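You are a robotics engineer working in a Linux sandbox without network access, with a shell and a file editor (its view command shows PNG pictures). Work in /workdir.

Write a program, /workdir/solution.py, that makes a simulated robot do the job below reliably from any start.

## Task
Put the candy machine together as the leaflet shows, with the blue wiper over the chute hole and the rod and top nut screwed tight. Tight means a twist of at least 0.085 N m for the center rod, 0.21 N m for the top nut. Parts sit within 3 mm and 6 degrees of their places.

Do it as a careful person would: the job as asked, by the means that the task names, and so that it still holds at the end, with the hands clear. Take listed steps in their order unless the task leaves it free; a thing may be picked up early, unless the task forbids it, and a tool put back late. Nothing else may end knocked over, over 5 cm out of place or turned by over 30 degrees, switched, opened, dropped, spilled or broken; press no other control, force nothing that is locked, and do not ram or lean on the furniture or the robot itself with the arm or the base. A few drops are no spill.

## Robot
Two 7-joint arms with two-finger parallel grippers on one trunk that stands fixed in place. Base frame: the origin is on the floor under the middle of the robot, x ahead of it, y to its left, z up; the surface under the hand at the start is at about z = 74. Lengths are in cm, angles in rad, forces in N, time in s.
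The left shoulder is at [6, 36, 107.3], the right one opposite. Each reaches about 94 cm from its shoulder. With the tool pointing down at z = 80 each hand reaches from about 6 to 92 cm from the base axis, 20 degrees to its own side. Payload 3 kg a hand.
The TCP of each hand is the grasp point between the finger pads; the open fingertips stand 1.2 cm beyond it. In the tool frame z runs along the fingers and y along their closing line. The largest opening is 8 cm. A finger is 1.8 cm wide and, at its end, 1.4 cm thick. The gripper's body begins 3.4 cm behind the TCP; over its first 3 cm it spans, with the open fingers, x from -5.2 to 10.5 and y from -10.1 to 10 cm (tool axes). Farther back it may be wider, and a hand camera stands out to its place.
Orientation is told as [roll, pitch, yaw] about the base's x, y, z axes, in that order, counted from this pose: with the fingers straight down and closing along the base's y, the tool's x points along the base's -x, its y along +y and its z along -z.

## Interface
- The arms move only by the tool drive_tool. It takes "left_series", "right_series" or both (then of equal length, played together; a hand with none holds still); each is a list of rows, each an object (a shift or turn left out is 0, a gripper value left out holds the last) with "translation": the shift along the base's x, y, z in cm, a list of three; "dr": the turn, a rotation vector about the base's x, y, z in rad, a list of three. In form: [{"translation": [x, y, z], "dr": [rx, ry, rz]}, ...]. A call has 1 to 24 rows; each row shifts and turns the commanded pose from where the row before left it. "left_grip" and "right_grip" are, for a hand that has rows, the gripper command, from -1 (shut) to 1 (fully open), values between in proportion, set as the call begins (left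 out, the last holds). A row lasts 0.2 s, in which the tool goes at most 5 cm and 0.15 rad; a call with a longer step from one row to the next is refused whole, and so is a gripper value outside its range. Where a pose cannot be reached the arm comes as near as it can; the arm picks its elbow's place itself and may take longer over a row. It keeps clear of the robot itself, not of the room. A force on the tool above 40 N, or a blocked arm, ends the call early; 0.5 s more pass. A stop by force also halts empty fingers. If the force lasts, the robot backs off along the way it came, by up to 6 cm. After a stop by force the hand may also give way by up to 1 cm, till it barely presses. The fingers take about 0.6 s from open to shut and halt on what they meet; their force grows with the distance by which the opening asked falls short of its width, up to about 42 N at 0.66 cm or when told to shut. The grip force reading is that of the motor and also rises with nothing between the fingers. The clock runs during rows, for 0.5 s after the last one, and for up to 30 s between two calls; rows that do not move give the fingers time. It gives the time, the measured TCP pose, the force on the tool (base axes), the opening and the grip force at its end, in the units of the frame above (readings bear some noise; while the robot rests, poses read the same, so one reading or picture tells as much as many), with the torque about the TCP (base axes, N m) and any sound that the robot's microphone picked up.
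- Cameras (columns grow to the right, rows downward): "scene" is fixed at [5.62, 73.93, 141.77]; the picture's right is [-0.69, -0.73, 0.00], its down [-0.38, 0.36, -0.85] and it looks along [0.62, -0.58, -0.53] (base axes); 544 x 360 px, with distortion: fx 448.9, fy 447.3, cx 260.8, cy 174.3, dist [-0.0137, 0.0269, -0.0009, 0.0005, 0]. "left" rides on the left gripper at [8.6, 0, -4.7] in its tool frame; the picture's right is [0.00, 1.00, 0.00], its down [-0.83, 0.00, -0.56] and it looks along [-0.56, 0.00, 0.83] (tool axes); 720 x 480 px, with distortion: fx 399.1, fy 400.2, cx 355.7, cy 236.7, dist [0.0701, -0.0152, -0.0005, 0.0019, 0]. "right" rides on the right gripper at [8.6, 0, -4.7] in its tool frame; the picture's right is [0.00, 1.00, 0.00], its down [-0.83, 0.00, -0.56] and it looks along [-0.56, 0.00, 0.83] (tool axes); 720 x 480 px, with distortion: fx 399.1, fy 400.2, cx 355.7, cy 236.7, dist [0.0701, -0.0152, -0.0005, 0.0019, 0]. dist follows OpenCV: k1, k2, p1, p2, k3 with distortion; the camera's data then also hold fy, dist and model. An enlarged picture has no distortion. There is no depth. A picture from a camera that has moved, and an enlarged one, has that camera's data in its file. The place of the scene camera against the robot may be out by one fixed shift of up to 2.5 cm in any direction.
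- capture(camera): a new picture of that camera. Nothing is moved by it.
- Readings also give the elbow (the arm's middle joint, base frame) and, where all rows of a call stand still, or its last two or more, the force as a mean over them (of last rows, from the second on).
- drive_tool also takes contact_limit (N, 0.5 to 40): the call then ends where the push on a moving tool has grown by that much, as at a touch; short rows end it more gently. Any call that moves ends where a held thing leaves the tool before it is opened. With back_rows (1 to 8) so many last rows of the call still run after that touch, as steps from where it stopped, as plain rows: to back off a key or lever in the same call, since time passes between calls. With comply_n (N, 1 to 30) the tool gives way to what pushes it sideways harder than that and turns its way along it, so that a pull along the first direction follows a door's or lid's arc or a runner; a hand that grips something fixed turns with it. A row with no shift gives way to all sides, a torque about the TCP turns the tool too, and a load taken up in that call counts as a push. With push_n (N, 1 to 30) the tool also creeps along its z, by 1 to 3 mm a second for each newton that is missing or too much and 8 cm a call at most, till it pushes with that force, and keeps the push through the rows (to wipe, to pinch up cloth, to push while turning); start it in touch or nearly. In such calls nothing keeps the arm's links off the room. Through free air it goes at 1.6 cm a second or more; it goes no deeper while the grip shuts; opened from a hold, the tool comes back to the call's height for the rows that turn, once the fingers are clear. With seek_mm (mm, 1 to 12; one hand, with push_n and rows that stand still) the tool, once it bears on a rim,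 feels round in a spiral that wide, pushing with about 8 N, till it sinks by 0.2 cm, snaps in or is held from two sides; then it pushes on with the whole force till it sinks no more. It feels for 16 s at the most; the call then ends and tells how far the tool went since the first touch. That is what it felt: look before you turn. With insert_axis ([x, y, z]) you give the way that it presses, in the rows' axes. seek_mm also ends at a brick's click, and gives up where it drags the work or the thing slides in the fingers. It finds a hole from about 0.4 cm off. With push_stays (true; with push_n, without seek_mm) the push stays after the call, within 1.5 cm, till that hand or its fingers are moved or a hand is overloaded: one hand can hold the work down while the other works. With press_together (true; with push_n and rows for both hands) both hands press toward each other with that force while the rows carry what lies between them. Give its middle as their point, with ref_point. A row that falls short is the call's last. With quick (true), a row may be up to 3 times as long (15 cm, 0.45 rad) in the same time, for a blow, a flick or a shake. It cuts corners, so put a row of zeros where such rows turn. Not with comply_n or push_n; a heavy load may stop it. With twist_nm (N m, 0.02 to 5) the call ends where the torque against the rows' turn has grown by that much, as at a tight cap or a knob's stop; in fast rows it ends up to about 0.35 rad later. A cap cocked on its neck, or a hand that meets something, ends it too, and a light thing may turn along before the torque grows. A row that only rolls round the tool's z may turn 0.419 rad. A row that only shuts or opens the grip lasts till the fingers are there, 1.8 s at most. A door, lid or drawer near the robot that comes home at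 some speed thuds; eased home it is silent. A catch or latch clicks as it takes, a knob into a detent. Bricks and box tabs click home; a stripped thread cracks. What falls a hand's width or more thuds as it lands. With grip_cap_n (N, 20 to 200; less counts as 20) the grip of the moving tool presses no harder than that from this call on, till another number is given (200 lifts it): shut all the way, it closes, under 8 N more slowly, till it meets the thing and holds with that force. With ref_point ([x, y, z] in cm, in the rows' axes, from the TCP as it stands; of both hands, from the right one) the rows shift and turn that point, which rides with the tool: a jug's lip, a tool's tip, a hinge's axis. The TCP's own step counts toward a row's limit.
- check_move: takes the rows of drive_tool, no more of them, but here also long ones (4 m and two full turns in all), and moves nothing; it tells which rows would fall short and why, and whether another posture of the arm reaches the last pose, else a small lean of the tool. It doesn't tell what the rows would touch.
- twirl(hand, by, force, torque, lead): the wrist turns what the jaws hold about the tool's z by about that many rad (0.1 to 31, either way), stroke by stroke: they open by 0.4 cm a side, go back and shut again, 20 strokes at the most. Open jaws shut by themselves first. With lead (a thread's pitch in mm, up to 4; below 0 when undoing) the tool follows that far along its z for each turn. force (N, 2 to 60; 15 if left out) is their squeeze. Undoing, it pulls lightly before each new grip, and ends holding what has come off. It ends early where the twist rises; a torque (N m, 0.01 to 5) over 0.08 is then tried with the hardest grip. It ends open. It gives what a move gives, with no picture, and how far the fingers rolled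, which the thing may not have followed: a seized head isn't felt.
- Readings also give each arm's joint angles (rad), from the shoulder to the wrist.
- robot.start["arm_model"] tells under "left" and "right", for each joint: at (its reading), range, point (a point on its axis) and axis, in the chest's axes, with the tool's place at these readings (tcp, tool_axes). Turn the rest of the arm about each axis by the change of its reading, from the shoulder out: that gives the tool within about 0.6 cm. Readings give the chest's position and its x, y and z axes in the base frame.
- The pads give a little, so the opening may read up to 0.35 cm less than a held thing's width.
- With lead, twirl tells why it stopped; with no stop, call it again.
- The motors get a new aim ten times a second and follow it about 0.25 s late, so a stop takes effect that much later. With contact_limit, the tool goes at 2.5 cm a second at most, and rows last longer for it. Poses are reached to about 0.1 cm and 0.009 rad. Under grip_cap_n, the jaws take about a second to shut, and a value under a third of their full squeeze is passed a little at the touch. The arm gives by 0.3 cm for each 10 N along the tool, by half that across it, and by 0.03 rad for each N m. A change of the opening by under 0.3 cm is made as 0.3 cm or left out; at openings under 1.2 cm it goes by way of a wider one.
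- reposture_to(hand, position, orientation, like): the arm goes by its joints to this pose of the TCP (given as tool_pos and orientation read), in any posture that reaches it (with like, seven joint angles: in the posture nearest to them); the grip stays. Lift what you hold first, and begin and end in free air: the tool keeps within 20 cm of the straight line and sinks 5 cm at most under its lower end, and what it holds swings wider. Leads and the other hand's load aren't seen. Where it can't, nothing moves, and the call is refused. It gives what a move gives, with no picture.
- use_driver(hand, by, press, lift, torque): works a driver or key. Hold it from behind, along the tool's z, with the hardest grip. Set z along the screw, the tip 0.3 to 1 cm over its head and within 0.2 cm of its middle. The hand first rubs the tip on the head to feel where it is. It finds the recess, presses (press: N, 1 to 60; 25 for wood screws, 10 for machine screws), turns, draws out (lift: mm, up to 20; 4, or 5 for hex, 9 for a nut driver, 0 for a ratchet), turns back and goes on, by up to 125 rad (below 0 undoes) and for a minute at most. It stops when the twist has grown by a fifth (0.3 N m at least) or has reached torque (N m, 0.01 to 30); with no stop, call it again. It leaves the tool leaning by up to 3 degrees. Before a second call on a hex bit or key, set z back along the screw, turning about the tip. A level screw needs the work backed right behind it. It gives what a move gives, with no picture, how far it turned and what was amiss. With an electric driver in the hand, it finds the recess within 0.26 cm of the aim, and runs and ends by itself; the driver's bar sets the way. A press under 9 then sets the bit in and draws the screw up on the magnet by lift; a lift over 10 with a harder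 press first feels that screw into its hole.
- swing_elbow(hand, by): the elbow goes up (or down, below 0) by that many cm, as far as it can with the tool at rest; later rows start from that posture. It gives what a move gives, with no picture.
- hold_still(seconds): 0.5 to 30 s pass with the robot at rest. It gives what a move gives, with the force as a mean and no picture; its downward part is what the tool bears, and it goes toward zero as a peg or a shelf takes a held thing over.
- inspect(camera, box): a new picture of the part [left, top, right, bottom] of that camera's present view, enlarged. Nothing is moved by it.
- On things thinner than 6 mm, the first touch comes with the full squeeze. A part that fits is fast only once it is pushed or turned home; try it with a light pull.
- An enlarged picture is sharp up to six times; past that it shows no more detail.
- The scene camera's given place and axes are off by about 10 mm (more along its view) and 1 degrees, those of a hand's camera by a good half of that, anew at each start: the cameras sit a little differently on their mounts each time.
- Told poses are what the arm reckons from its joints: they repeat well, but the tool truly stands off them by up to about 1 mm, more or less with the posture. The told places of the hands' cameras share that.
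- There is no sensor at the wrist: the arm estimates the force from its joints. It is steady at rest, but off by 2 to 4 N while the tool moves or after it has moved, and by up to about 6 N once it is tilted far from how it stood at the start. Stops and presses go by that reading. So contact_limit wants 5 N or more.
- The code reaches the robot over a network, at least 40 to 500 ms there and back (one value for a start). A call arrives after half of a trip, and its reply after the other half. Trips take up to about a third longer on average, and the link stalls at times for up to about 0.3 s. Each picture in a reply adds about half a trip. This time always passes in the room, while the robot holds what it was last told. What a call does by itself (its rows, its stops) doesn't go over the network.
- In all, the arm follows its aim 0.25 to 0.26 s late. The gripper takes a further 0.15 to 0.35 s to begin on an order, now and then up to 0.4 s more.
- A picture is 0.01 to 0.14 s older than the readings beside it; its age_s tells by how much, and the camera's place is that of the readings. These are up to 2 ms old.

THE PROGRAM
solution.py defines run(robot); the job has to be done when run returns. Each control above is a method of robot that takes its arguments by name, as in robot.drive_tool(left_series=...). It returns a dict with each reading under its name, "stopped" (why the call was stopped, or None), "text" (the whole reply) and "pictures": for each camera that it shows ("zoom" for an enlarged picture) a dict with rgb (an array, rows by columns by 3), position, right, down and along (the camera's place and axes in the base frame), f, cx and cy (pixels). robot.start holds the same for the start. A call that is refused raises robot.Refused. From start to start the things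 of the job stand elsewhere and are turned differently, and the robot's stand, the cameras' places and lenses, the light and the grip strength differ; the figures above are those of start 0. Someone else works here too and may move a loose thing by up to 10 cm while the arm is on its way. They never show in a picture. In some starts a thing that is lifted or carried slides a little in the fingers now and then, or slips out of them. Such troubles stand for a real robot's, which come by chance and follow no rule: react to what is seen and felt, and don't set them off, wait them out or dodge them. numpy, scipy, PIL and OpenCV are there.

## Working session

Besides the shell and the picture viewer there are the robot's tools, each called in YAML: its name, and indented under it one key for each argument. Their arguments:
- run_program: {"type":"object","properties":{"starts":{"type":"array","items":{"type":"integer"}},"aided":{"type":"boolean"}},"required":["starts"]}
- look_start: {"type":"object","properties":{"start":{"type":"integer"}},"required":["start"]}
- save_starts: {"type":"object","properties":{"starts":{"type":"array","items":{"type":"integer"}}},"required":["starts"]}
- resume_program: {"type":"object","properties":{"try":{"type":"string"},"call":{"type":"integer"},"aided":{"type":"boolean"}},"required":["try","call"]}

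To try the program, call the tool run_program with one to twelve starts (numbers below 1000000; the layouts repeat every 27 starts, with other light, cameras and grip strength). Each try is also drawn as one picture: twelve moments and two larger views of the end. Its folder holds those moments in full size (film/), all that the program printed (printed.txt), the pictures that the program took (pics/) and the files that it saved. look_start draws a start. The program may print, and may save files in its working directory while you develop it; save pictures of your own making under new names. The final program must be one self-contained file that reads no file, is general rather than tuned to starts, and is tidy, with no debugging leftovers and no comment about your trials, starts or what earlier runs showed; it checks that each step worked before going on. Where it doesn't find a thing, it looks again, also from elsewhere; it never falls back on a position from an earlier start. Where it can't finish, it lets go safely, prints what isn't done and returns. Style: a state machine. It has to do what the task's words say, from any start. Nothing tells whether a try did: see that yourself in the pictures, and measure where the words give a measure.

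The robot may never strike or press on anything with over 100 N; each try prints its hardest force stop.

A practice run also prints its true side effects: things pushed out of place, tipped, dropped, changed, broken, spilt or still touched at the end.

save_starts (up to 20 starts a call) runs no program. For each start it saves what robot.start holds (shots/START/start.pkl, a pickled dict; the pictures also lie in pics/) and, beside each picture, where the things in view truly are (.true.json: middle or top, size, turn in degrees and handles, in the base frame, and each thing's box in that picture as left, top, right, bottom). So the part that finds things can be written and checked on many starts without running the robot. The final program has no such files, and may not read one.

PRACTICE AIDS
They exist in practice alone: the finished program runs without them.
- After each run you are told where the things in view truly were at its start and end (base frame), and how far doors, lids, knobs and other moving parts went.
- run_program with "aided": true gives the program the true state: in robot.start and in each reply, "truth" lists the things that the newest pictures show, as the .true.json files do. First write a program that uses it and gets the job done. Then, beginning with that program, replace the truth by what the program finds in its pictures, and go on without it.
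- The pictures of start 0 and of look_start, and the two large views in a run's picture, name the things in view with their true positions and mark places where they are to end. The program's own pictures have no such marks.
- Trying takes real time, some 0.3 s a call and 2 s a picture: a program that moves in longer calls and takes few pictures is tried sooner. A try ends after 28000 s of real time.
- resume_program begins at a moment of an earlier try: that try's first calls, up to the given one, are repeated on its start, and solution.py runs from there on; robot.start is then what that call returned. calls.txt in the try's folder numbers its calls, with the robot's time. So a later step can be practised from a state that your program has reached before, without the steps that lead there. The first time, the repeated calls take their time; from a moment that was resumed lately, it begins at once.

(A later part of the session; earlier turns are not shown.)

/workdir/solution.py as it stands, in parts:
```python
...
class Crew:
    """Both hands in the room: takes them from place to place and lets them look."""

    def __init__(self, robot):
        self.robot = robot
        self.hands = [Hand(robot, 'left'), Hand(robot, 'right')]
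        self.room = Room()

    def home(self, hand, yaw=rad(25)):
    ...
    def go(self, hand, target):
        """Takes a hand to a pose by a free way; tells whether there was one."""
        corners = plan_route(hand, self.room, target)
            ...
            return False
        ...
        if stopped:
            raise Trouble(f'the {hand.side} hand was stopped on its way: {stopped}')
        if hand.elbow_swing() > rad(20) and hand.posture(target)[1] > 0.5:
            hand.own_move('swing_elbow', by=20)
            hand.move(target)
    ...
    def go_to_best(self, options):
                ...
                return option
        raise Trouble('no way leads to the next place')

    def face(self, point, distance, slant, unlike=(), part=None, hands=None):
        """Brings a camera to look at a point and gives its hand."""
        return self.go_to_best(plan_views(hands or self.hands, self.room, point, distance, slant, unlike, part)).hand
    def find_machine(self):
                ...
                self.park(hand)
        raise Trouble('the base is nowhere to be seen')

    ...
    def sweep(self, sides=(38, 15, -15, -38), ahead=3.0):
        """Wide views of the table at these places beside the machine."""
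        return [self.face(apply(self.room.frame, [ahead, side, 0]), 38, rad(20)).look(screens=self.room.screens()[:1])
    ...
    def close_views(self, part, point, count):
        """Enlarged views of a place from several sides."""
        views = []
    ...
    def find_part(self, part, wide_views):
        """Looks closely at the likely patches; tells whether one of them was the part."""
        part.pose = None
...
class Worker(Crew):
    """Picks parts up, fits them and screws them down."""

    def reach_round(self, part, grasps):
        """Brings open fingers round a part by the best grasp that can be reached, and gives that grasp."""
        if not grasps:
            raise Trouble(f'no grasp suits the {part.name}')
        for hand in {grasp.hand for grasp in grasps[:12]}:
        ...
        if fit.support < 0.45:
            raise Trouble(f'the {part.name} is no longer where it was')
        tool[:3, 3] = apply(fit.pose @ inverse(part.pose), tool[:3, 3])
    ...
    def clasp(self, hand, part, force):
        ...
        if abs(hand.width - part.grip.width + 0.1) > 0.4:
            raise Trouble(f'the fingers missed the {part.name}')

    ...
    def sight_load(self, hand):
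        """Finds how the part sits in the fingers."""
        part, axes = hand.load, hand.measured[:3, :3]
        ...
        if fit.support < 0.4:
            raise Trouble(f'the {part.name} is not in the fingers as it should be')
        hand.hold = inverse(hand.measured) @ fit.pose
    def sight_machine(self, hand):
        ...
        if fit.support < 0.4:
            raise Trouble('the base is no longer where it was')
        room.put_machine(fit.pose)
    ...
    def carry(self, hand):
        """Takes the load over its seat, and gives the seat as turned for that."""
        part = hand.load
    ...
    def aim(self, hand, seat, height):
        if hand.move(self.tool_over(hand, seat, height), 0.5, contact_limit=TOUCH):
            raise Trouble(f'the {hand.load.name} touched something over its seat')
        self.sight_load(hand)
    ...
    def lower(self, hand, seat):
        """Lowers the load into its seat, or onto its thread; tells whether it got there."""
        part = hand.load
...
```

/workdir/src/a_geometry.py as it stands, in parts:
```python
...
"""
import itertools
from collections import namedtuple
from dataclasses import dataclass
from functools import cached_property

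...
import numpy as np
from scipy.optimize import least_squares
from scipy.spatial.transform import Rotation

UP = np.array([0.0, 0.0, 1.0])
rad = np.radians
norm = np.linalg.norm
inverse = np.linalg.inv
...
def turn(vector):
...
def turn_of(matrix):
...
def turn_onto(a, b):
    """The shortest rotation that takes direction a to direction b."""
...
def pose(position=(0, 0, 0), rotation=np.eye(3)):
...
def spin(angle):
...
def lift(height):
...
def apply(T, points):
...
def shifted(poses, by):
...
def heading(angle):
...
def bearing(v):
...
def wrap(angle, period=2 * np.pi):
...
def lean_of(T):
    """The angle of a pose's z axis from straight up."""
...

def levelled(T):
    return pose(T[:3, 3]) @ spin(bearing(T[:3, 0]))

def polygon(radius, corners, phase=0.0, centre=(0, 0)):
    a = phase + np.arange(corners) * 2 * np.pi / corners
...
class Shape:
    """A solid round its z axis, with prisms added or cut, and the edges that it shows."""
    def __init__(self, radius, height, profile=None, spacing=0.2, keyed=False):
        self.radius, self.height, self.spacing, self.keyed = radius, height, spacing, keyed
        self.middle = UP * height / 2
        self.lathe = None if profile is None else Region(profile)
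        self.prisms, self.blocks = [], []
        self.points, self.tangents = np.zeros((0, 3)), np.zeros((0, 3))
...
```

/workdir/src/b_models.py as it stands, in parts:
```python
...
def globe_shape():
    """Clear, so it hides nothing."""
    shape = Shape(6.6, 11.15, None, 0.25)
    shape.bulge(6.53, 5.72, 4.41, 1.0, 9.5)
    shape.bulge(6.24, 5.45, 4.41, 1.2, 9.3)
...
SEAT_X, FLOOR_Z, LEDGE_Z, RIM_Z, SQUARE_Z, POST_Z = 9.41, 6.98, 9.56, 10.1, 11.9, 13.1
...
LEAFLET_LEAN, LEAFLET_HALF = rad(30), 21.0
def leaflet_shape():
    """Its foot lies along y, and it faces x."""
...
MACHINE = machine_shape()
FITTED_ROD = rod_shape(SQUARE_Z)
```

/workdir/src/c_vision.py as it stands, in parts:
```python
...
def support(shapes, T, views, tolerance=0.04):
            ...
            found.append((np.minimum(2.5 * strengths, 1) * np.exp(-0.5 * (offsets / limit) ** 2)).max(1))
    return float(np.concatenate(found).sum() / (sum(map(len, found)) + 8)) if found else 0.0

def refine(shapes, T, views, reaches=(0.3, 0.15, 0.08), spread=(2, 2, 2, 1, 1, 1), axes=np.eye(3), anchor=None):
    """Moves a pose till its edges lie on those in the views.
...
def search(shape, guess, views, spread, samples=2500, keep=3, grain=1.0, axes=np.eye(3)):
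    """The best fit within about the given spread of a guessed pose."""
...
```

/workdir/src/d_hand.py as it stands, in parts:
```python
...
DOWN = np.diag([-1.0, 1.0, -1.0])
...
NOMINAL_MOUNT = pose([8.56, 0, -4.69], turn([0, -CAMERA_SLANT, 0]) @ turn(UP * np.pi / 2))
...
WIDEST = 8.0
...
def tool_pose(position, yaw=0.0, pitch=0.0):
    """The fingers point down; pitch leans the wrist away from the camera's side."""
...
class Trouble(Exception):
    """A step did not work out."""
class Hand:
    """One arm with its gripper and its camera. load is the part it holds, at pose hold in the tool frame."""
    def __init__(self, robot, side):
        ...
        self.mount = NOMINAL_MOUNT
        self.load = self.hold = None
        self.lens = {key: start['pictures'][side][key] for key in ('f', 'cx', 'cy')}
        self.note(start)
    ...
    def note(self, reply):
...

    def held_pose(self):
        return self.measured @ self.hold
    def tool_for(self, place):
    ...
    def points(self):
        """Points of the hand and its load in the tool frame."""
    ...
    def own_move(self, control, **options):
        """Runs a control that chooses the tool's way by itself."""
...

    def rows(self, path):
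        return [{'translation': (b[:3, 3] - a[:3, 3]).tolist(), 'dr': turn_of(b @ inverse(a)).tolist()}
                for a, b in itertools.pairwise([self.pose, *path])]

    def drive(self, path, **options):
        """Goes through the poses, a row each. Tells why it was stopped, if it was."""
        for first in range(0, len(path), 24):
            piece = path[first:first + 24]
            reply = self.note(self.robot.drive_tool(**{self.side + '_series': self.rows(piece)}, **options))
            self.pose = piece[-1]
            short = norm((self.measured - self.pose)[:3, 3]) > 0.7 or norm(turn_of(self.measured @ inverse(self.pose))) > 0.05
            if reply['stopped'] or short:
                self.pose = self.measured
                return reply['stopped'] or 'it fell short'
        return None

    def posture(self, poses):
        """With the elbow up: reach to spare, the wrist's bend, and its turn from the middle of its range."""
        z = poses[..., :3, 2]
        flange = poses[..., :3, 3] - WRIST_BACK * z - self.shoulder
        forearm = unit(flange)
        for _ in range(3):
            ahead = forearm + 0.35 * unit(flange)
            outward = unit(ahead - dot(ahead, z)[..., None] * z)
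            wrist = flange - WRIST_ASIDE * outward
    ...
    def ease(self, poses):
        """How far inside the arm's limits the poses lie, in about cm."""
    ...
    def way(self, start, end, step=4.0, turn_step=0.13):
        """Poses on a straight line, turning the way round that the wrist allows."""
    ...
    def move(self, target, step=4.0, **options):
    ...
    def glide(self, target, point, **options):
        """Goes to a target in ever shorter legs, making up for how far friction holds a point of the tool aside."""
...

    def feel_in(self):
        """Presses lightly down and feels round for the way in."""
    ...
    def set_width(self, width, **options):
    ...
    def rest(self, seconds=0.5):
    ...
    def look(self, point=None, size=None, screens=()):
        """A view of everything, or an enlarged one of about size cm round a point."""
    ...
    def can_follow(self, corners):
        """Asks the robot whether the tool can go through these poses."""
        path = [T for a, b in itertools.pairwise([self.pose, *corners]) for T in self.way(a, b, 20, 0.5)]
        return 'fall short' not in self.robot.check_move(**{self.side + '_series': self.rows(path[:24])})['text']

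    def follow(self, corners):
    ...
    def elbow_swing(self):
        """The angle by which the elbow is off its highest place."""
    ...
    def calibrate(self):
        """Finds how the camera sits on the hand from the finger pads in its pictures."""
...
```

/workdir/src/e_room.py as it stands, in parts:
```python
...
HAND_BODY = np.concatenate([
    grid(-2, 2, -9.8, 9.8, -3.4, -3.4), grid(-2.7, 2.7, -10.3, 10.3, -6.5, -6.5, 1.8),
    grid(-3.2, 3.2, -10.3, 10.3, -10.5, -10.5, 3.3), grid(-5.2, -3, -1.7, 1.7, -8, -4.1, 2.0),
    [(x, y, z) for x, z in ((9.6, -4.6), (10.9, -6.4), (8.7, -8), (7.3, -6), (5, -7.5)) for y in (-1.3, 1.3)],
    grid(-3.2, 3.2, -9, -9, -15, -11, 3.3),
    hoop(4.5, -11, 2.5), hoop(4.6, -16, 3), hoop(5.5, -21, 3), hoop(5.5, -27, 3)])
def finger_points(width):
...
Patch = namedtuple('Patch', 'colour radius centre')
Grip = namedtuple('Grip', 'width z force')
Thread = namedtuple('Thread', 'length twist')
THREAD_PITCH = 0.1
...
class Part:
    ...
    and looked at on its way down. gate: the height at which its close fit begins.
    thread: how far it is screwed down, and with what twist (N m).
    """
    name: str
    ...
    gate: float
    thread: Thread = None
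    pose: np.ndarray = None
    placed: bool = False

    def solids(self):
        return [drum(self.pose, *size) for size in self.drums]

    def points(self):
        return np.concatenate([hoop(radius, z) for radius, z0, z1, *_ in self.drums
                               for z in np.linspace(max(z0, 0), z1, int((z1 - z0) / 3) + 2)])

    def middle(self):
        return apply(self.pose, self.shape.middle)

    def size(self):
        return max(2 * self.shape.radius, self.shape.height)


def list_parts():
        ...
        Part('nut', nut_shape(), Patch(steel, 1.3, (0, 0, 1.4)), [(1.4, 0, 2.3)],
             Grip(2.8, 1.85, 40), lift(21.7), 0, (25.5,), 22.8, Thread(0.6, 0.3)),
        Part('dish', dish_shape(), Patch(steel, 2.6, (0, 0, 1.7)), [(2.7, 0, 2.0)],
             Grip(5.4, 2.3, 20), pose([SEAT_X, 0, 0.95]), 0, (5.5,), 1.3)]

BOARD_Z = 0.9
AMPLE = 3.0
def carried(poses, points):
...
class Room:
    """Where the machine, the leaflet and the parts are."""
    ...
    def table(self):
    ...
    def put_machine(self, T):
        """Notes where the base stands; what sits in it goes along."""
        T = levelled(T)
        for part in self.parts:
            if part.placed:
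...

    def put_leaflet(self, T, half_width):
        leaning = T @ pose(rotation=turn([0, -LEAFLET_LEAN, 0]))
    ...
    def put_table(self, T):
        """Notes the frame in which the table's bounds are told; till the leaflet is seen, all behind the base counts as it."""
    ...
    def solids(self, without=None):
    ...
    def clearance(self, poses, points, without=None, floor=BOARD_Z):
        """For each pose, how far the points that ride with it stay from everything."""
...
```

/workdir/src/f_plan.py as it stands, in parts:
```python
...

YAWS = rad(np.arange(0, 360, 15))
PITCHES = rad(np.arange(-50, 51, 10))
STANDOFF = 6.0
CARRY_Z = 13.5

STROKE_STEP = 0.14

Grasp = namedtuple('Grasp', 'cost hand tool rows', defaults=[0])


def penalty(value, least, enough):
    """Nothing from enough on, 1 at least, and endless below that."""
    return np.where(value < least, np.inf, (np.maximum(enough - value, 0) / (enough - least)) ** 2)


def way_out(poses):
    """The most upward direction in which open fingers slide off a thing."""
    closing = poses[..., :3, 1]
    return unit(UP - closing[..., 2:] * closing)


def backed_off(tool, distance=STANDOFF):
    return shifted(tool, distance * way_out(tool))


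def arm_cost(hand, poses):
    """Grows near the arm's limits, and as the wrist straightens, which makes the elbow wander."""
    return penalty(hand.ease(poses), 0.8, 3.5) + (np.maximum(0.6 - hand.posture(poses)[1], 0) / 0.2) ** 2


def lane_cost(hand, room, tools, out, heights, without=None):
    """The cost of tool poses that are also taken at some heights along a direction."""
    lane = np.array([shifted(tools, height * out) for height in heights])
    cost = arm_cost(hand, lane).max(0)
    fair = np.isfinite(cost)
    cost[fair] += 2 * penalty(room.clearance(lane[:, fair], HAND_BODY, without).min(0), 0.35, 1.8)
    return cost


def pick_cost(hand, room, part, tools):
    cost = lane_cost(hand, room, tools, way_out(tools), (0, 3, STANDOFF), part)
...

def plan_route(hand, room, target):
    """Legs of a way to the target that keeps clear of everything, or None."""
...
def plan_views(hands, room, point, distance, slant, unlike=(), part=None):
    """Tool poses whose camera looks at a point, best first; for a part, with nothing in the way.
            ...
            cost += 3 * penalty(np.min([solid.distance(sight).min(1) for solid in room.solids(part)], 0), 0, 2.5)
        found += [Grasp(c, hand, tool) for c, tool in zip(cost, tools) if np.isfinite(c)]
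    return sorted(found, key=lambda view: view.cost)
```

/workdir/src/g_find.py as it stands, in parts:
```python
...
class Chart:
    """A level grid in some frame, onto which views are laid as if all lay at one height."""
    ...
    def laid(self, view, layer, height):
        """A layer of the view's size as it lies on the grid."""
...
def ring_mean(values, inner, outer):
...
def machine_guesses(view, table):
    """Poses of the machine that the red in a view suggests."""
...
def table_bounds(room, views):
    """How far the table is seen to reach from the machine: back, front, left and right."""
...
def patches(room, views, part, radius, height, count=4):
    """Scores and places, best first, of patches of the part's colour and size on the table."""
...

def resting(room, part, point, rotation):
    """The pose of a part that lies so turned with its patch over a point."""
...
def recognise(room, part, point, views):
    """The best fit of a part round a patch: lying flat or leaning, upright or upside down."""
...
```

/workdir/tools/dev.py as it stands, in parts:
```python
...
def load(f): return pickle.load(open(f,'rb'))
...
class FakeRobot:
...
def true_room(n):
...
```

View /workdir/runs/018_start2/film.png

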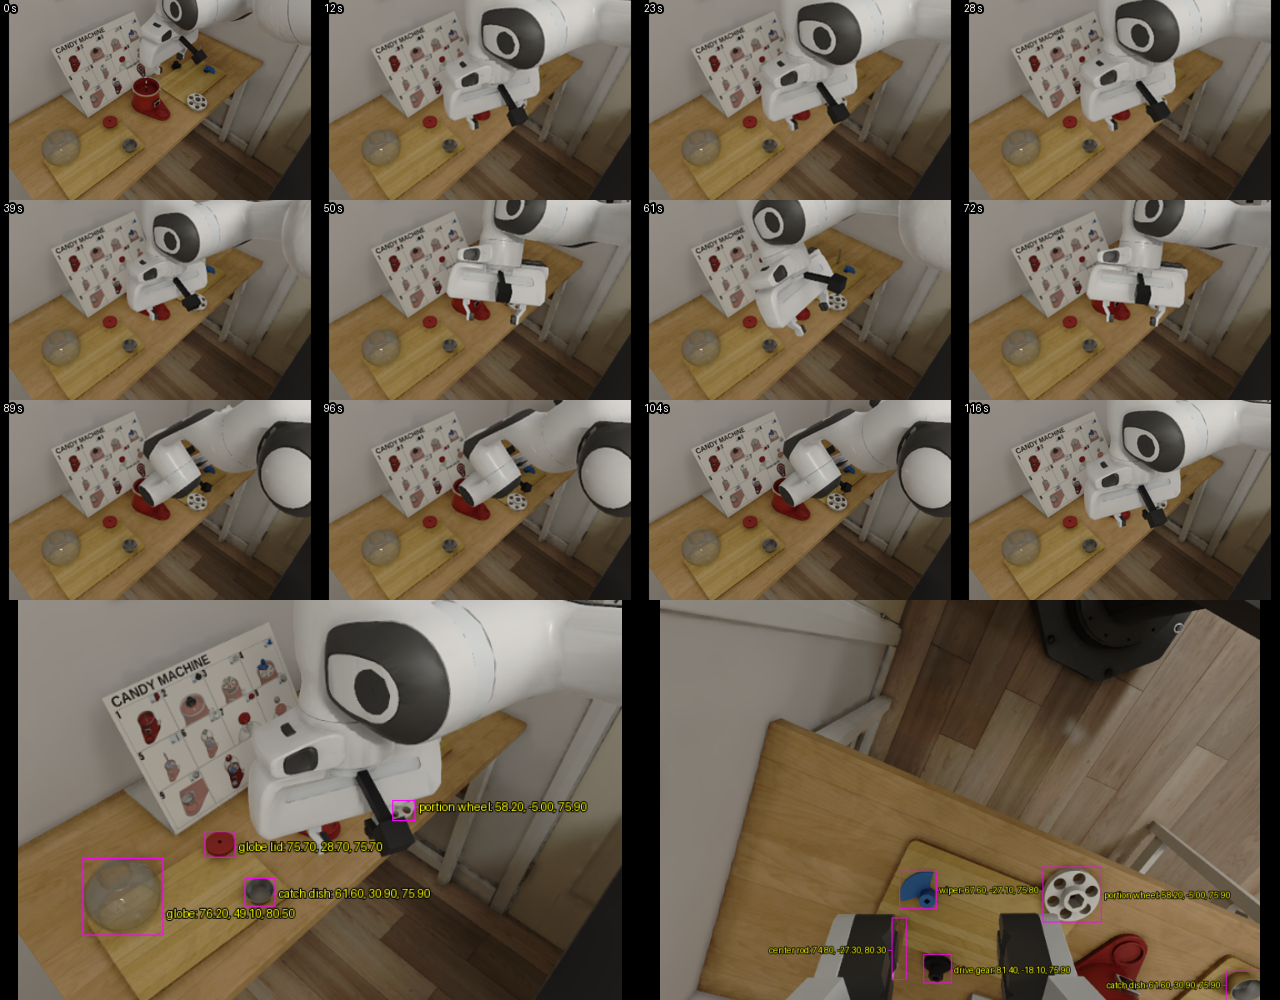

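```bash
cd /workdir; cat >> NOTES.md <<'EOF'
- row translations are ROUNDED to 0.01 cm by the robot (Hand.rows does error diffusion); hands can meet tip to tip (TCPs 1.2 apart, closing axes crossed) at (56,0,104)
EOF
python - <<'EOF'
def sub(f,a,b,n=1):
    s=open(f).read(); assert a in s,(f,a); open(f,'w').write(s.replace(a,b) if n==0 else s.replace(a,b,n))
def between(f,a,b,new):
    s=open(f).read(); i=s.index(a); j=s.index(b,i) if b else len(s); open(f,'w').write(s[:i]+new+s[j:])
f='src/a_geometry.py'
sub(f,'''from collections import namedtuple
from dataclasses import dataclass
''','''from collections import Counter, namedtuple
from dataclasses import dataclass, replace
from enum import Enum, auto
''')
sub(f,'from scipy.optimize import least_squares\n','')
sub(f,'import itertools\n','import copy\nimport itertools\n')
between(f,'def levelled(','def polygon(','''def levelled(T, height=0.0):
    """The pose set upright about the point at a height on its axis."""
    return pose(apply(T, height * UP) - height * UP) @ spin(bearing(T[:3, 0]))


''')
sub(f,'''        self.middle = UP * height / 2
''','''        self.middle = UP * height / 2
        self.clarity = 1.0
''')
f='src/b_models.py'
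sub(f,'''    """Clear, so it hides nothing."""
    shape = Shape(6.6, 11.15, None, 0.25)
''','''    """Clear, so it hides nothing and its edges are faint."""
    shape = Shape(6.6, 11.15, None, 0.25)
    shape.clarity = 0.75
''')
f='src/c_vision.py'
sub(f,'''    return float(np.concatenate(found).sum() / (sum(map(len, found)) + 8)) if found else 0.0''',
'''    return float(np.concatenate(found).sum() / (sum(map(len, found)) + 8)) / shape.clarity if found else 0.0''')

f='src/d_hand.py'
between(f,'    def rows(self, path):','    def posture(','''    def rows(self, path):
        """The rows for a path, in the steps that the robot resolves, and the pose at which they end."""
        rows, at = [], self.pose
        for T in path:
            shift, vector = np.round((T - at)[:3, 3], 2), np.round(turn_of(T @ inverse(at)), 4)
            rows.append({'translation': shift.tolist(), 'dr': vector.tolist()})
            at = pose(at[:3, 3] + shift, turn(vector) @ at[:3, :3])
        return rows, at

    def drive(self, path, **options):
        """Goes through the poses, a row each. Tells why it was stopped, if it was."""
        for first in range(0, len(path), 24):
            rows, end = self.rows(path[first:first + 24])
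            reply = self.note(self.robot.drive_tool(**{self.side + '_series': rows}, **options))
            short = norm((self.measured - end)[:3, 3]) > 0.7 or norm(turn_of(self.measured @ inverse(end))) > 0.05
            stopped = reply['stopped'] or short and 'it fell short'
            self.pose = self.measured if stopped else end
            if self.load and self.width < self.clasped - 0.5:
                raise Trouble(f'the {self.release().name} slipped out of the fingers')
            if stopped:
                return stopped
        return None

''')
sub(f,'''        self.load = self.hold = None
''','''        self.load = self.hold = self.clasped = None
''')
sub(f,'''    def held_pose(self):''','''    def take(self, part, place):
        self.load, self.hold, self.clasped = part, inverse(self.measured) @ place, self.width
        part.pose, part.placed = None, False

    def release(self):
        part, self.load = self.load, None
        part.pose = self.held_pose()
        return part

    def held_pose(self):''')
sub(f,"self.rows(path[:24])})","self.rows(path[:24])[0]})")
sub(f,'''    def feel_in(self):''','''    def back_off(self, distance, **options):
        return self.move(self.pose @ lift(-distance), 1.0, **options)

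    def feel_in(self):''')

f='src/e_room.py'
sub(f,'''Grip = namedtuple('Grip', 'width z force')''','''Grip = namedtuple('Grip', 'width z force')''')
sub(f,'''    thread: how far it is screwed down, and with what twist (N m).
''','''    thread: how far it is screwed down, and with what twist (N m). under: the grip
    for when it lies upside down.
''')
sub(f,'''    thread: Thread = None
    pose: np.ndarray = None
    placed: bool = False
''','''    thread: Thread = None
    under: Grip = None
    pose: np.ndarray = None
    placed: bool = False
    tight: bool = False

    def done(self):
        return self.placed and (self.tight or not self.thread)

    def on_post(self):
        return self.seat[0, 3] == 0

    def upside_down(self):
        return lean_of(self.pose) > rad(120)

    def grip_now(self):
        return self.under if self.under and self.upside_down() else self.grip
''')
sub(f,"0, (25.5,), 22.8, Thread(0.6, 0.3))","0, (25.5,), 22.8, Thread(0.6, 0.3), Grip(2.8, 0.35, 40))")
sub(f,"0, (5.5,), 1.3)","0, (7.5,), 1.3)")
sub(f,'''        T = levelled(T)
        for part in self.parts:''','''        for part in self.parts:''')
sub(f,'''    def put_leaflet(self, T, half_width):''','''    def before(self, part):
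        """The room as it will be when all that comes before a part is in its seat."""
        room = copy.copy(self)
        count = self.parts.index(part)
        room.parts = [replace(other, pose=self.machine @ other.seat) for other in self.parts[:count]] + self.parts[count:]
        return room

    def put_leaflet(self, T, half_width):''')

f='src/f_plan.py'
between(f,'YAWS =','def plan_route(','''YAWS = rad(np.arange(0, 360, 15))
PITCHES = rad([-50, -40, -35, -30, -20, -10, 0, 10, 20, 30, 40, 50, 57])
STANDOFF = 6.0
CARRY_Z = 13.5
STROKE_STEP = 0.14

Option = namedtuple('Option', 'cost hand tool detail', defaults=[None])


def ranked(options):
    return sorted((option for option in options if np.isfinite(option.cost)), key=lambda option: option.cost)


def penalty(value, least, enough):
    """Nothing from enough on, 1 at least, and endless below that."""
    return np.where(value < least, np.inf, (np.maximum(enough - value, 0) / (enough - least)) ** 2)


def backed_off(tools, distance=STANDOFF):
    return tools @ lift(-distance)


def arm_cost(hand, poses, leeway=0.0):
    """Grows near the arm's limits, and as the wrist straightens, which makes the elbow wander."""
    return penalty(hand.ease(poses), 0.8 - leeway, 3.5) + (np.maximum(0.6 - hand.posture(poses)[1], 0) / 0.2) ** 2


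def lane_cost(hand, room, tools, heights=(), without=None, floor=BOARD_Z, leeway=0.0):
    """The cost of tool poses that are come to along the fingers, and are also raised by the heights."""
    lane = np.array([*(backed_off(tools, share * STANDOFF) for share in (0, 0.5, 1)),
                     *(shifted(tools, height * UP) for height in heights)])
    cost = arm_cost(hand, lane, leeway).max(0)
    fair = np.isfinite(cost)
    cost[fair] += 2 * penalty(room.clearance(lane[:, fair], HAND_BODY, without, floor).min(0), 0.4 - leeway, 1.8)
    return cost


def opening_for(grip):
    return min(grip.width + 1.8, WIDEST)


def pick_cost(hand, room, part, tools):
    cost = lane_cost(hand, room, tools, (1.5,), part) + 0.1 * abs(hand.posture(tools)[2])
    fair = np.isfinite(cost)
    tools = tools[fair]
    ground = np.clip(apply(part.pose, part.points())[:, 2].min() - room.table, 0, BOARD_Z)
    fingers = room.clearance(tools, finger_points(opening_for(part.grip_now())), part, ground - 0.2)
    own = np.min([solid.distance(carried(tools, HAND_BODY)).min(-1) for solid in part.solids()], 0)
    cost[fair] += penalty(fingers, 0.25, 0.5) + penalty(own, 0.25, 0.6)
    return cost


def place_cost(hand, room, part, holds, leeway=0.0):
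    """The cost of tool poses, given in the part's frame, with the part in its seat."""
    tools = room.machine @ part.seat @ holds
    rise = part.stops[0] - part.seat[2, 3] if part.on_post() else 1.0
    slant = np.arccos(-(tools @ NOMINAL_MOUNT)[..., 2, 2])
    return lane_cost(hand, room, tools, (rise / 2, rise), part, 0.0, leeway) + (np.maximum(slant - rad(40), 0) / rad(30)) ** 2


def seatings(part):
    """The turns about its axis at which a part may be seated, as indices into YAWS."""
    return np.arange(0, len(YAWS), len(YAWS) // (part.turns or len(YAWS)))


def misfit(part, yaws):
    """Endless where the fingers would close on the corners of the gear's hub."""
    return np.where((part.name == 'gear') & (abs(wrap(yaws, np.pi / 3)) > 0.01), np.inf, 0.0)


def plan_grasps(hands, room, part):
    """Grasps that suit both where the part lies and its seat, best first."""
    grasps = []
    for hand, higher in itertools.product(hands, (0.0, 0.3, 0.6)):
        if higher and (part.grip.z > 3 or any(grasp.cost < 3 * higher for grasp in grasps)):
            continue
        holds = np.array([[tool_pose(UP * (part.grip.z + higher), yaw, pitch) for pitch in PITCHES] for yaw in YAWS])
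        seated = place_cost(hand, room, part, holds)
        cost = np.min([np.roll(seated, -k, 0) for k in seatings(part)], 0)
        cost += (PITCHES / rad(30)) ** 2 + 3 * higher + misfit(part, YAWS)[:, None]
        fair = np.isfinite(cost)
        tools = part.pose @ holds[fair]
        grasps += [Option(c, hand, tool) for c, tool in zip(cost[fair] + pick_cost(hand, room, part, tools), tools)]
    return ranked(grasps)


def plan_any_grasps(hands, room, part):
    """Grasps that only have to get a part out from where it lies, best first."""
    grip = part.grip_now()
    side = lift(grip.z) @ pose(rotation=turn([np.pi * (grip is part.under), 0, 0]))
    yaws, pitches, rolls = np.array(list(itertools.product(
        rad(np.arange(0, 360, 7.5)), rad(np.arange(-30, 41, 10)), rad([0, -8, 8, -15, 15])))).T
    tools = part.pose @ side @ np.array([tool_pose((0, 0, 0), yaw, pitch) @ pose(rotation=turn([roll, 0, 0]))
                                        for yaw, pitch, roll in zip(yaws, pitches, rolls)])
    awkward = (pitches / rad(30)) ** 2 + (rolls / rad(12)) ** 2 + misfit(part, yaws)
    return ranked(Option(cost, hand, tool) for hand in hands
                  for cost, tool in zip(awkward + pick_cost(hand, room, part, tools), tools))


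def plan_meetings(giver, taker, room):
    """Tool poses at which the giver offers its load, best first; the detail is the taker's tool pose."""
    part = giver.load
    towards = bearing(taker.shoulder - giver.shoulder)
    closing = inverse(giver.hold)[:3, 1]
    places = np.array([pose(apply(room.frame, [ahead, side, height]), turn_onto(UP, heading(towards + slew))) @ spin(roll)
                       for ahead, side, height in itertools.product((13, 6), range(-24, 25, 12), (20, 30))
                       for slew in rad([0, -25, 25]) for roll in YAWS[::3]])
    offers = places @ inverse(giver.hold)
    costs = lane_cost(giver, room, offers, floor=4.0) + 0.2 * abs(giver.posture(offers)[2]) + 0.1 * (places[:, 2, 3] - room.table)
    meetings = []
    for half_turn in (0, np.pi):
        takes = places @ tool_pose(UP * part.grip.z, bearing(closing) + half_turn)
        total = costs + lane_cost(taker, room, takes, floor=4.0) + 0.2 * abs(taker.posture(takes)[2])
        meetings += [Option(cost, giver, offer, take) for cost, offer, take in zip(total, offers, takes)]
    return ranked(meetings)


def plan_rests(hand, room, spots):
    """Tool poses that stand the load upright on free spots, best first. Each spot comes with a cost."""
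    part = hand.load
    rests = []
    for cost, spot in spots:
        places = np.array([pose(spot + BOARD_Z * UP) @ spin(yaw) for yaw in YAWS])
        room_round = room.before(part).clearance(places[:1], part.points() + AMPLE * UP, floor=-AMPLE)
        if min(room_round[0], room.clearance(places[:1], part.points(), floor=-AMPLE)[0]) < AMPLE:
            continue
        tools = hand.tool_for(places)
        costs = cost + lane_cost(hand, room.before(part), tools, (3,)) + lane_cost(hand, room, tools, (3,))
        rests.append(Option(costs.min(), hand, tools[costs.argmin()]))
    return ranked(rests)


def plan_strokes(hands, room, part):
    """Grasps from which a part on the post can be turned clockwise, best first; the detail is by how many steps."""
    strokes = []
    yaws = -np.arange(0, 4 * np.pi, STROKE_STEP)
    axis = pose(apply(part.pose, part.grip.z * UP))
    for hand, pitch in itertools.product(hands, rad([0, -8, -16, -24])):
        tools = axis @ np.array([tool_pose((0, 0, 0), yaw, pitch) for yaw in yaws])
        costs = lane_cost(hand, room, tools, without=part)
        for steps in (24, 18, 13, 9):
            worst = np.lib.stride_tricks.sliding_window_view(costs, steps + 1).max(1)
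            strokes.append(Option(worst.min() + (pitch / rad(12)) ** 2 + 48 / steps, hand, tools[worst.argmin()], steps))
    return ranked(strokes)


''')
sub(f,'''        found += [Grasp(c, hand, tool) for c, tool in zip(cost, tools) if np.isfinite(c)]
    return sorted(found, key=lambda view: view.cost)''','''        found += [Option(c, hand, tool) for c, tool in zip(cost, tools)]
    return ranked(found)''')

f='src/g_find.py'
sub(f,'''def resting(''','''def plain_spots(room, views, radius):
    """Places on the table, each with a cost that grows where its colour is uneven, as on a board's edge."""
    chart = Chart(room.frame, *room.bounds)
    frees = [view.free() for view in views]
    seen = sum(chart.laid(view, free, BOARD_Z / 2) for view, free in zip(views, frees))
    tones = sum(chart.laid(view, free[..., None] * view.tones / [0.03, 0.03, 0.08], BOARD_Z / 2)
                for view, free in zip(views, frees)) / np.maximum(seen, 0.5)[..., None]
    uneven = (ring_mean(tones ** 2, 0, radius) - ring_mean(tones, 0, radius) ** 2).sum(-1)
    cost = np.where(ring_mean(seen.clip(max=1), 0, radius + 4) > 0.97, uneven, np.inf)
    cost[chart.cells[..., 0] < -3] = np.inf
    cells, cost = chart.cells[::12, ::12].reshape(-1, 3), cost[::12, ::12].ravel()
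    return [(cost[i], apply(room.frame, cells[i])) for i in cost.argsort()[:80] if np.isfinite(cost[i])]


def resting(''')
EOF
cat > src/h_crew.py <<'EOF'
# ---------------------------------------------------------------- moving and looking about

TABLE_GUESS = 74.0


class Crew:
    """Both hands in the room: takes them from place to place and lets them look."""

    def __init__(self, robot):
        self.robot = robot
        self.hands = [Hand(robot, 'left'), Hand(robot, 'right')]
        self.room = Room()
        self.overview = []

    def other(self, hand):
        return self.hands[hand is self.hands[0]]

    def free_hands(self):
        return [hand for hand in self.hands if not hand.load]

    def home(self, hand, yaw=rad(25)):
        side = np.sign(hand.shoulder[1])
        return tool_pose(hand.shoulder + [35, -2 * side, 5], -side * yaw, 0.2)

    def park(self, hand):
        if norm((hand.pose - self.home(hand))[:3, 3]) > 1 and not self.go(hand, self.home(hand)):
            raise Trouble(f'no way leads the {hand.side} hand home')

    def go(self, hand, target):
        """Takes a hand to a pose by a free way; tells whether there was one."""
        corners = [target] if self.room.machine is None else plan_route(hand, self.room, target)
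        if corners is None or not hand.can_follow(corners):
            return False
        stopped = hand.follow(corners)
        if stopped:
            raise Trouble(f'the {hand.side} hand was stopped on its way: {stopped}')
        if hand.elbow_swing() > rad(20) and hand.posture(target)[1] > 0.5:
            hand.own_move('swing_elbow', by=20)
            hand.move(target)
        return True

    def go_to_best(self, options):
        """Goes to the first of the planned tool poses that can be reached, with the other hand out of the way."""
        for option in options[:12]:
            self.park(self.other(option.hand))
            if self.go(option.hand, option.tool):
                return option
        raise Trouble('no way leads to the next place')

    def face(self, point, distance, slant, unlike=(), part=None, hands=None):
        """Brings a camera to look at a point and gives its hand."""
        return self.go_to_best(plan_views(hands or self.free_hands(), self.room, point, distance, slant, unlike, part)).hand

    def put_machine(self, T):
        self.room.put_machine(levelled(T))
        if not self.overview:
            self.room.put_table(T)

    def find_machine(self):
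        for yaw, hand in itertools.product(rad([25, -15, 60, -50]), self.free_hands()):
            if self.go(hand, self.home(hand, yaw)):
                if any(self.measure_machine(guess) for guess in machine_guesses(hand.look(), TABLE_GUESS)):
                    return
        raise Trouble('the base is nowhere to be seen')

    def measure_machine(self, guess):
        """Looks closely at what may be the base; tells whether it was."""
        self.put_machine(guess)
        hand = self.face(apply(guess, [2, 0, 6]), 42, rad(30))
        guess = (machine_guesses(hand.look(), TABLE_GUESS) or [guess])[0]
        views = [hand.look(apply(guess, [2, 0, 6]), 24)]
        fit = search(MACHINE, guess, views, (2, 2, 2, 0.02, 0.02, 0.2), 8000, grain=1.5)
        if fit.support < 0.4:
            return False
        self.put_machine(fit.pose)
        middle = apply(fit.pose, [2, 0, 7])
        distance = 34 if self.room.part('rod').placed else 24
        views.append(self.face(middle, distance, rad(30), [views[0].eye]).look(middle, 20))
        fit = refine(MACHINE, self.room.machine, views, (0.5, 0.3, 0.15, 0.08), (2, 2, 2, 0.002, 0.002, 0.2))
        self.put_machine(fit.pose)
        return fit.support > 0.45

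    def wide_view(self, point, unlike=()):
        return self.face(point, 38, rad(20), unlike).look(screens=self.room.screens()[:1])

    def sweep(self, sides=(38, 15, -15, -38), ahead=3.0):
        """Wide views of the table at these places beside the machine."""
        return [self.wide_view(apply(self.room.frame, [ahead, side, 0])) for side in sides]

    def survey(self):
        """Finds the leaflet, the table's bounds and, as far as they show, the parts."""
        room = self.room
        views = self.sweep()
        fit = search(leaflet_shape(), room.frame @ pose([-10.5, 0, 0]), views, (2, 15, 0.1, 0.002, 0.002, 0.1), 8000,
                     grain=2.5, axes=room.frame[:3, :3])
        if fit.support > 0.45:
            room.put_leaflet(levelled(shifted(fit.pose, (room.table - fit.pose[2, 3]) * UP)), LEAFLET_HALF + 0.3)
        room.bounds = table_bounds(room, views)
        self.overview = views
        for name in ('globe', 'lid', 'dish', 'wheel', 'wiper', 'gear', 'rod', 'nut'):
            self.find_part(room.part(name), views)

    def close_views(self, part, point, count):
        """Enlarged views of a place from several sides."""
        views = []
        for _ in range(count):
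            hand = self.face(point, 22 + part.size(), rad(30), [view.eye for view in views], part)
            views.append(hand.look(point, part.size() + 3.5, self.room.screens(part)))
        return views

    def find_part(self, part, wide_views):
        """Looks closely at the likely patches; tells whether one of them was the part."""
        part.pose = None
        for _, point in patches(self.room, wide_views, part, part.patch.radius, part.patch.centre[2] + 0.7):
            middle = apply(resting(self.room, part, point, np.eye(3)), part.shape.middle)
            fit = recognise(self.room, part, point, self.close_views(part, middle, 2))
            if fit.support > 0.55:
                part.pose = fit.pose
                return True
        return False

    def find_again(self, part, last_seen):
        """Looks for a part round where it was, then all over the table, then from other places."""
        if last_seen is not None:
            point = last_seen * [1, 1, 0] + self.room.table * UP
            views = [self.wide_view(point)]
            views.append(self.wide_view(point, [views[0].eye]))
            if self.find_part(part, views):
                return
        if not (self.find_part(part, self.sweep()) or self.find_part(part, self.sweep((-45, -25, 0, 25, 45), -6))):
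            raise Trouble(f'the {part.name} is nowhere to be seen')


EOF
cat > src/i_work.py <<'EOF'
# ---------------------------------------------------------------- handling the parts

TOUCH = 7.0
HARDEST = 200
SLIDE = np.array([0.4, 0.04, 0.4, 0.02, 0.15, 0.05])


class Worker(Crew):
    """Picks parts up, fits them and screws them down."""

    def reach_round(self, part, grasps):
        """Brings open fingers round a part by the best grasp that can be reached, and gives that grasp."""
        if not grasps:
            raise Trouble(f'no grasp suits the {part.name}')
        for hand in self.hands:
            if any(grasp.hand is hand for grasp in grasps[:12]):
                hand.set_width(opening_for(part.grip_now()))
        grasp = self.go_to_best([grasp._replace(tool=backed_off(grasp.tool)) for grasp in grasps])
        hand, tool = grasp.hand, backed_off(grasp.tool, -STANDOFF)
        view = hand.look(part.middle(), part.size() + 2, self.room.screens(part))
        fit = refine(part.shape, part.pose, [view], spread=(0.1, 0.1, 0.05, 0.02, 0.02, 0.05))
        if fit.support < 0.5:
            raise Trouble(f'the {part.name} is no longer where it was')
        tool[:3, 3] = apply(fit.pose @ inverse(part.pose), tool[:3, 3])
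        part.pose = fit.pose
        if hand.glide(tool, np.zeros(3), contact_limit=TOUCH) and norm((hand.measured - tool)[:3, 3]) > 0.5:
            raise Trouble(f'the hand touched something on its way to the {part.name}')
        return grasp

    def clasp(self, hand, part, grip):
        hand.set_width(0, grip_cap_n=grip.force)
        if abs(hand.width - grip.width + 0.1) > 0.4:
            raise Trouble(f'the fingers missed the {part.name}')

    def pick(self, part, grasps):
        hand = self.reach_round(part, grasps).hand
        self.clasp(hand, part, part.grip_now())
        hand.take(part, part.pose)
        self.lift_clear(hand)
        self.sight_load(hand)
        return hand

    def lift_clear(self, hand):
        """Lifts the load off the table, or off the post if it is round that."""
        part = hand.load
        x, y, z = apply(inverse(self.room.machine), hand.held_pose()[:3, 3])
        if np.hypot(x, y) < 5:
            hand.shift(max(part.stops[0] - z, 0) * UP, 0.5, contact_limit=15)
        else:
            hand.shift((2.5 if part.name == 'rod' else 1.5) * UP, 0.3, contact_limit=15)
            hand.move(shifted(backed_off(hand.pose, 3), UP), 1.0)

    def sight_load(self, hand):
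        """Finds how the part sits in the fingers."""
        part, axes = hand.load, hand.measured[:3, :3]
        view = hand.look(apply(hand.held_pose(), part.shape.middle), part.size() + 1.5)
        fit = search(part.shape, hand.held_pose(), [view], SLIDE, 1500, grain=0.5, axes=axes)
        if fit.support < 0.7:
            wider = search(part.shape, hand.held_pose(), [view], (1.2, 0.2, 1.2, 0.25, 0.5, 0.2), 12000, grain=0.7, axes=axes)
            fit = wider if wider.support > fit.support + 0.03 else fit
        if fit.support < 0.45:
            raise Trouble(f'the {part.name} is not in the fingers as it should be')
        hand.hold = inverse(hand.measured) @ fit.pose

    def sight_machine(self, hand, part):
        """Measures the machine anew round a part's close fit from where the hand is, so that the camera's errors cancel."""
        room = self.room
        screens = room.screens()[1:] + ([(hand.load.shape, hand.held_pose())] if hand.load else [])
        views = [hand.look(apply(room.machine, [2, 0, 7]), 20, screens),
                 hand.look(apply(room.machine, [part.seat[0, 3], 0, part.gate - 0.7]), 2 * part.shape.radius + 3, screens)]
        shapes = [MACHINE, FITTED_ROD if part.gate > POST_Z else MACHINE]
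        fit = refine(shapes, room.machine, views, (0.3, 0.15, 0.08, 0.05), (0.3, 0.3, 0.1, 0.002, 0.002, 0.02))
        if fit.support < 0.4:
            raise Trouble('the base is no longer where it was')
        room.put_machine(levelled(fit.pose, part.gate))

    def tool_over(self, hand, seat, height):
        """The tool's pose with its load at a height over a seat; beside the post it comes in along the fingers."""
        part = hand.load
        upright = height if part.on_post() else min(height, part.gate + 0.3)
        tool = hand.tool_for(self.room.machine @ lift(upright - seat[2, 3]) @ seat)
        return backed_off(tool, (height - upright) / max(-tool[2, 2], 0.5))

    def carry(self, hand):
        """Takes the load over its seat, and gives the seat as turned for that."""
        part = hand.load
        turnings = np.array([spin(yaw) for yaw in YAWS[seatings(part)]])
        costs = place_cost(hand, self.room, part, turnings @ inverse(hand.hold), leeway=0.35)
        return self.go_to_best(ranked(Option(cost, hand, self.tool_over(hand, seat, part.stops[0]), seat)
                                      for cost, seat in zip(costs, part.seat @ turnings))).detail

    def aim(self, hand, seat, height):
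        """Holds the load at a height over its seat and measures both."""
        if hand.move(self.tool_over(hand, seat, height), 0.5, contact_limit=TOUCH):
            raise Trouble(f'the {hand.load.name} touched something over its seat')
        self.sight_load(hand)
        self.sight_machine(hand, hand.load)

    def lower(self, hand, seat):
        """Lowers the load into its seat, or onto its thread; tells whether it got there."""
        part = hand.load
        end = seat[2, 3] + (part.thread.length if part.thread else 0)

        def gap():
            return hand.held_pose()[2, 3] - self.room.table - end

        stopped = hand.glide(self.tool_over(hand, seat, part.gate + 0.3), hand.hold[:3, 3], contact_limit=TOUCH)
        if stopped and gap() > part.gate - end + 0.4:
            return False
        stopped = stopped or hand.shift(-min(0.7, gap() - 0.1) * UP, 0.1, contact_limit=TOUCH)
        for _ in range(3):
            if not stopped and gap() > 0.4:
                stopped = hand.shift(-(gap() - 0.2) * UP, 0.3, contact_limit=TOUCH)
            if not stopped:
                hand.shift(-(gap() + 0.6) * UP, 0.05, contact_limit=TOUCH)
            before = gap()
            if before < 0.2:
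                return True
            hand.feel_in()
            stopped = None
            if gap() > before - 0.15:
                break
        return gap() < 0.2

    def let_go(self, hand):
        hand.release()
        hand.set_width(min(hand.width + 1.2, WIDEST))
        hand.back_off(STANDOFF)

    def pass_over(self, giver):
        """Hands a load that is held from below to the other hand, and gives that hand."""
        taker, part = self.other(giver), giver.load
        taker.set_width(opening_for(part.grip))
        meeting = self.go_to_best(plan_meetings(giver, taker, self.room))
        planned = meeting.tool @ giver.hold
        self.sight_load(giver)
        tool = giver.held_pose() @ inverse(planned) @ meeting.detail
        if not self.go(taker, backed_off(tool)) or taker.glide(tool, np.zeros(3), contact_limit=TOUCH):
            raise Trouble(f'the {taker.side} hand did not get round the {part.name}')
        self.clasp(taker, part, part.grip)
        place = giver.held_pose()
        self.let_go(giver)
        taker.take(part, place)
        self.sight_load(taker)
        return taker

    def set_down(self, hand):
        """Stands the load on a free spot of the table."""
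        part = hand.load
        rests = plan_rests(hand, self.room, plain_spots(self.room, self.overview, part.shape.radius + 1.5))
        self.go_to_best([rest._replace(tool=shifted(rest.tool, 3 * UP)) for rest in rests])
        hand.shift(-2.6 * UP, 0.4, contact_limit=TOUCH) or hand.shift(-2.2 * UP, 0.1, contact_limit=TOUCH)
        self.let_go(hand)

    def screw(self, part):
        """Turns a part down its thread stroke by stroke, till two strokes in a row meet its twist. Gives the hand."""
        stroke = self.reach_round(part, plan_strokes(self.hands, self.room, part))
        hand, start = stroke.hand, stroke.hand.pose
        angles = STROKE_STEP * np.arange(stroke.detail + 1)
        level = np.array([pose(start[:3, 3], turn(-angle * UP) @ start[:3, :3]) for angle in angles])
        travel = np.clip(part.pose[2, 3] - self.room.table - part.seat[2, 3], 0, part.thread.length)
        lead = THREAD_PITCH / (2 * np.pi)
        turned, firm = 0.0, 0
        while firm < 2 and turned * lead < travel + 0.4:
            sunk = np.minimum((turned + angles) * lead, travel)
            self.clasp(hand, part, part.grip._replace(force=HARDEST))
            stopped = hand.drive(shifted(level, -sunk[:, None] * UP)[1:], twist_nm=part.thread.twist)
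            steps = norm(turn_of(level @ inverse(hand.pose)), axis=1).argmin()
            hand.set_width(part.grip.width + 1.0)
            hand.drive(shifted(level[steps::-1], -sunk[steps] * UP))
            turned += max(angles[steps], 1.0)
            firm = firm + 1 if stopped and 'torque' in stopped else 0
        hand.back_off(STANDOFF)
        part.pose, part.tight = shifted(part.pose, -travel * UP), firm == 2
        return hand

    def seat_error(self, hand, part):
        """Looks how far a part is from its seat: aside, above, and in angle."""
        room = self.room
        self.sight_machine(hand, part)
        view = hand.look(part.middle(), part.size() + 2, room.screens(part))
        fit = refine(part.shape, part.pose, [view], spread=(0.2, 0.2, 0.3, 0.05, 0.05, 0.1))
        if fit.support < 0.45:
            raise Trouble(f'the {part.name} is not seen in its seat')
        part.pose = fit.pose
        off = inverse(room.machine @ part.seat) @ fit.pose
        twist = abs(wrap(bearing(off[:3, 0]), 2 * np.pi / part.turns)) if part.turns else 0.0
        return norm(off[:2, 3]), off[2, 3], max(lean_of(off), twist)

    def withdraw(self, hand):
        """Takes a hand away from whatever it was at, with its load if it still has one."""
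        hand.pose = hand.measured
        if hand.load:
            hand.set_width(0)
            self.lift_clear(hand)
        elif self.room.machine is not None and self.room.clearance(hand.pose[None], hand.points())[0] < AMPLE:
            hand.set_width(min(hand.width + 1.5, WIDEST))
            hand.back_off(STANDOFF, contact_limit=2 * TOUCH)


EOF
cat > src/j_job.py <<'EOF'
# ---------------------------------------------------------------- the job

TRIES = 6


class State(Enum):
    PREPARE = auto()
    SURVEY = auto()
    CHOOSE = auto()
    FIND = auto()
    BRING_OUT = auto()
    SET_DOWN = auto()
    PICK = auto()
    FIT = auto()
    SCREW = auto()
    CHECK = auto()
    RECOVER = auto()
    FINISH = auto()
    END = auto()


class Job:
    """The state machine. Each state is a method that does one step, checks it and gives the next state."""

    def __init__(self, robot):
        self.robot = robot
        self.worker = Worker(robot)
        self.room = self.worker.room
        self.part = self.hand = self.last_seen = None
        self.failures = Counter()

    def run(self, state=State.PREPARE):
        while state is not State.END:
            try:
                state = getattr(self, state.name.lower())()
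            except (Trouble, self.robot.Refused) as trouble:
                print(f'{state.name.lower()}: {trouble}')
                self.failures[self.part] += 1
                state = State.RECOVER if self.failures[self.part] <= TRIES else State.FINISH

    def prepare(self):
        worker = self.worker
        for hand in worker.hands:
            hand.move(shifted(hand.pose, max(worker.home(hand)[2, 3] - 2 - hand.pose[2, 3], 0) * UP))
            hand.move(worker.home(hand))
            if hand.calibrate() < 0.5:
                raise Trouble(f'the {hand.side} camera does not show its fingers')
            hand.set_width(WIDEST)
        return State.SURVEY

    def survey(self):
        self.worker.find_machine()
        self.worker.survey()
        return State.CHOOSE

    def shut_in(self, part):
        """Whether no grasp will suit a part when its turn comes."""
        return (part.pose is not None and self.failures[part] < 2
                and not plan_grasps(self.worker.hands, self.room.before(part), part))

    def choose(self):
        waiting = [part for part in self.room.parts if not part.done()]
        if not waiting:
            return State.FINISH
        part = self.part = waiting[0]
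        if part.pose is None:
            return State.FIND
        if part.placed:
            return State.SCREW
        if part.name == 'globe':
            for later in filter(self.shut_in, waiting[1:]):
                self.part = later
                return State.BRING_OUT
        return State.PICK

    def find(self):
        self.worker.find_again(self.part, self.last_seen)
        self.last_seen = None
        return State.CHOOSE

    def bring_out(self):
        """Gets a part out of a place or a pose from which it cannot go straight to its seat."""
        worker, part = self.worker, self.part
        from_below = part.grip_now() is part.under
        self.hand = worker.pick(part, plan_any_grasps(worker.hands, self.room, part))
        if from_below:
            self.hand = worker.pass_over(self.hand)
        return State.SET_DOWN

    def set_down(self):
        worker, part = self.worker, self.part
        worker.set_down(self.hand)
        middle = part.middle()
        fit = recognise(self.room, part, apply(part.pose, part.patch.centre), worker.close_views(part, middle, 2))
        if fit.support < 0.55:
            raise Trouble(f'the {part.name} is not where it was set down')
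        part.pose = fit.pose
        return State.CHOOSE

    def pick(self):
        grasps = plan_grasps(self.worker.hands, self.room, self.part)
        if not grasps:
            return State.BRING_OUT
        self.hand = self.worker.pick(self.part, grasps)
        return State.FIT

    def fit(self):
        worker, hand, part = self.worker, self.hand, self.part
        seat = worker.carry(hand)
        for height in part.stops:
            worker.aim(hand, seat, height)
        if not worker.lower(hand, seat):
            raise Trouble(f'the {part.name} does not go down into its seat')
        worker.let_go(hand)
        return State.CHECK

    def screw(self):
        self.hand = self.worker.screw(self.part)
        if not self.part.tight:
            raise Trouble(f'the {self.part.name} does not get tight')
        return State.CHECK

    def check(self):
        part = self.part
        aside, above, angle = self.worker.seat_error(self.hand, part)
        to_go = part.thread.length if part.thread and not part.tight else 0.0
        if aside > 0.28 or above > to_go + 0.25 or angle > rad(5):
            part.tight = False
            raise Trouble(f'the {part.name} is {aside:.2f} cm beside its seat, {above:.2f} cm above it and {np.degrees(angle):.0f} degrees off')
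        part.placed = True
        if part.name == 'gear':
            wheel = self.room.part('wheel')
            wheel.seat = pose(wheel.seat[:3, 3]) @ spin(bearing((inverse(self.room.machine) @ part.pose)[:3, 0]))
        return State.CHOOSE

    def recover(self):
        """Backs off, finds the base again and takes up the step anew."""
        worker, part = self.worker, self.part
        for hand in worker.hands:
            worker.withdraw(hand)
        if part is None:
            return State.SURVEY if all(hand.mount is not NOMINAL_MOUNT for hand in worker.hands) else State.PREPARE
        self.hand = next((hand for hand in worker.hands if hand.load), None)
        if self.hand:
            worker.find_machine()
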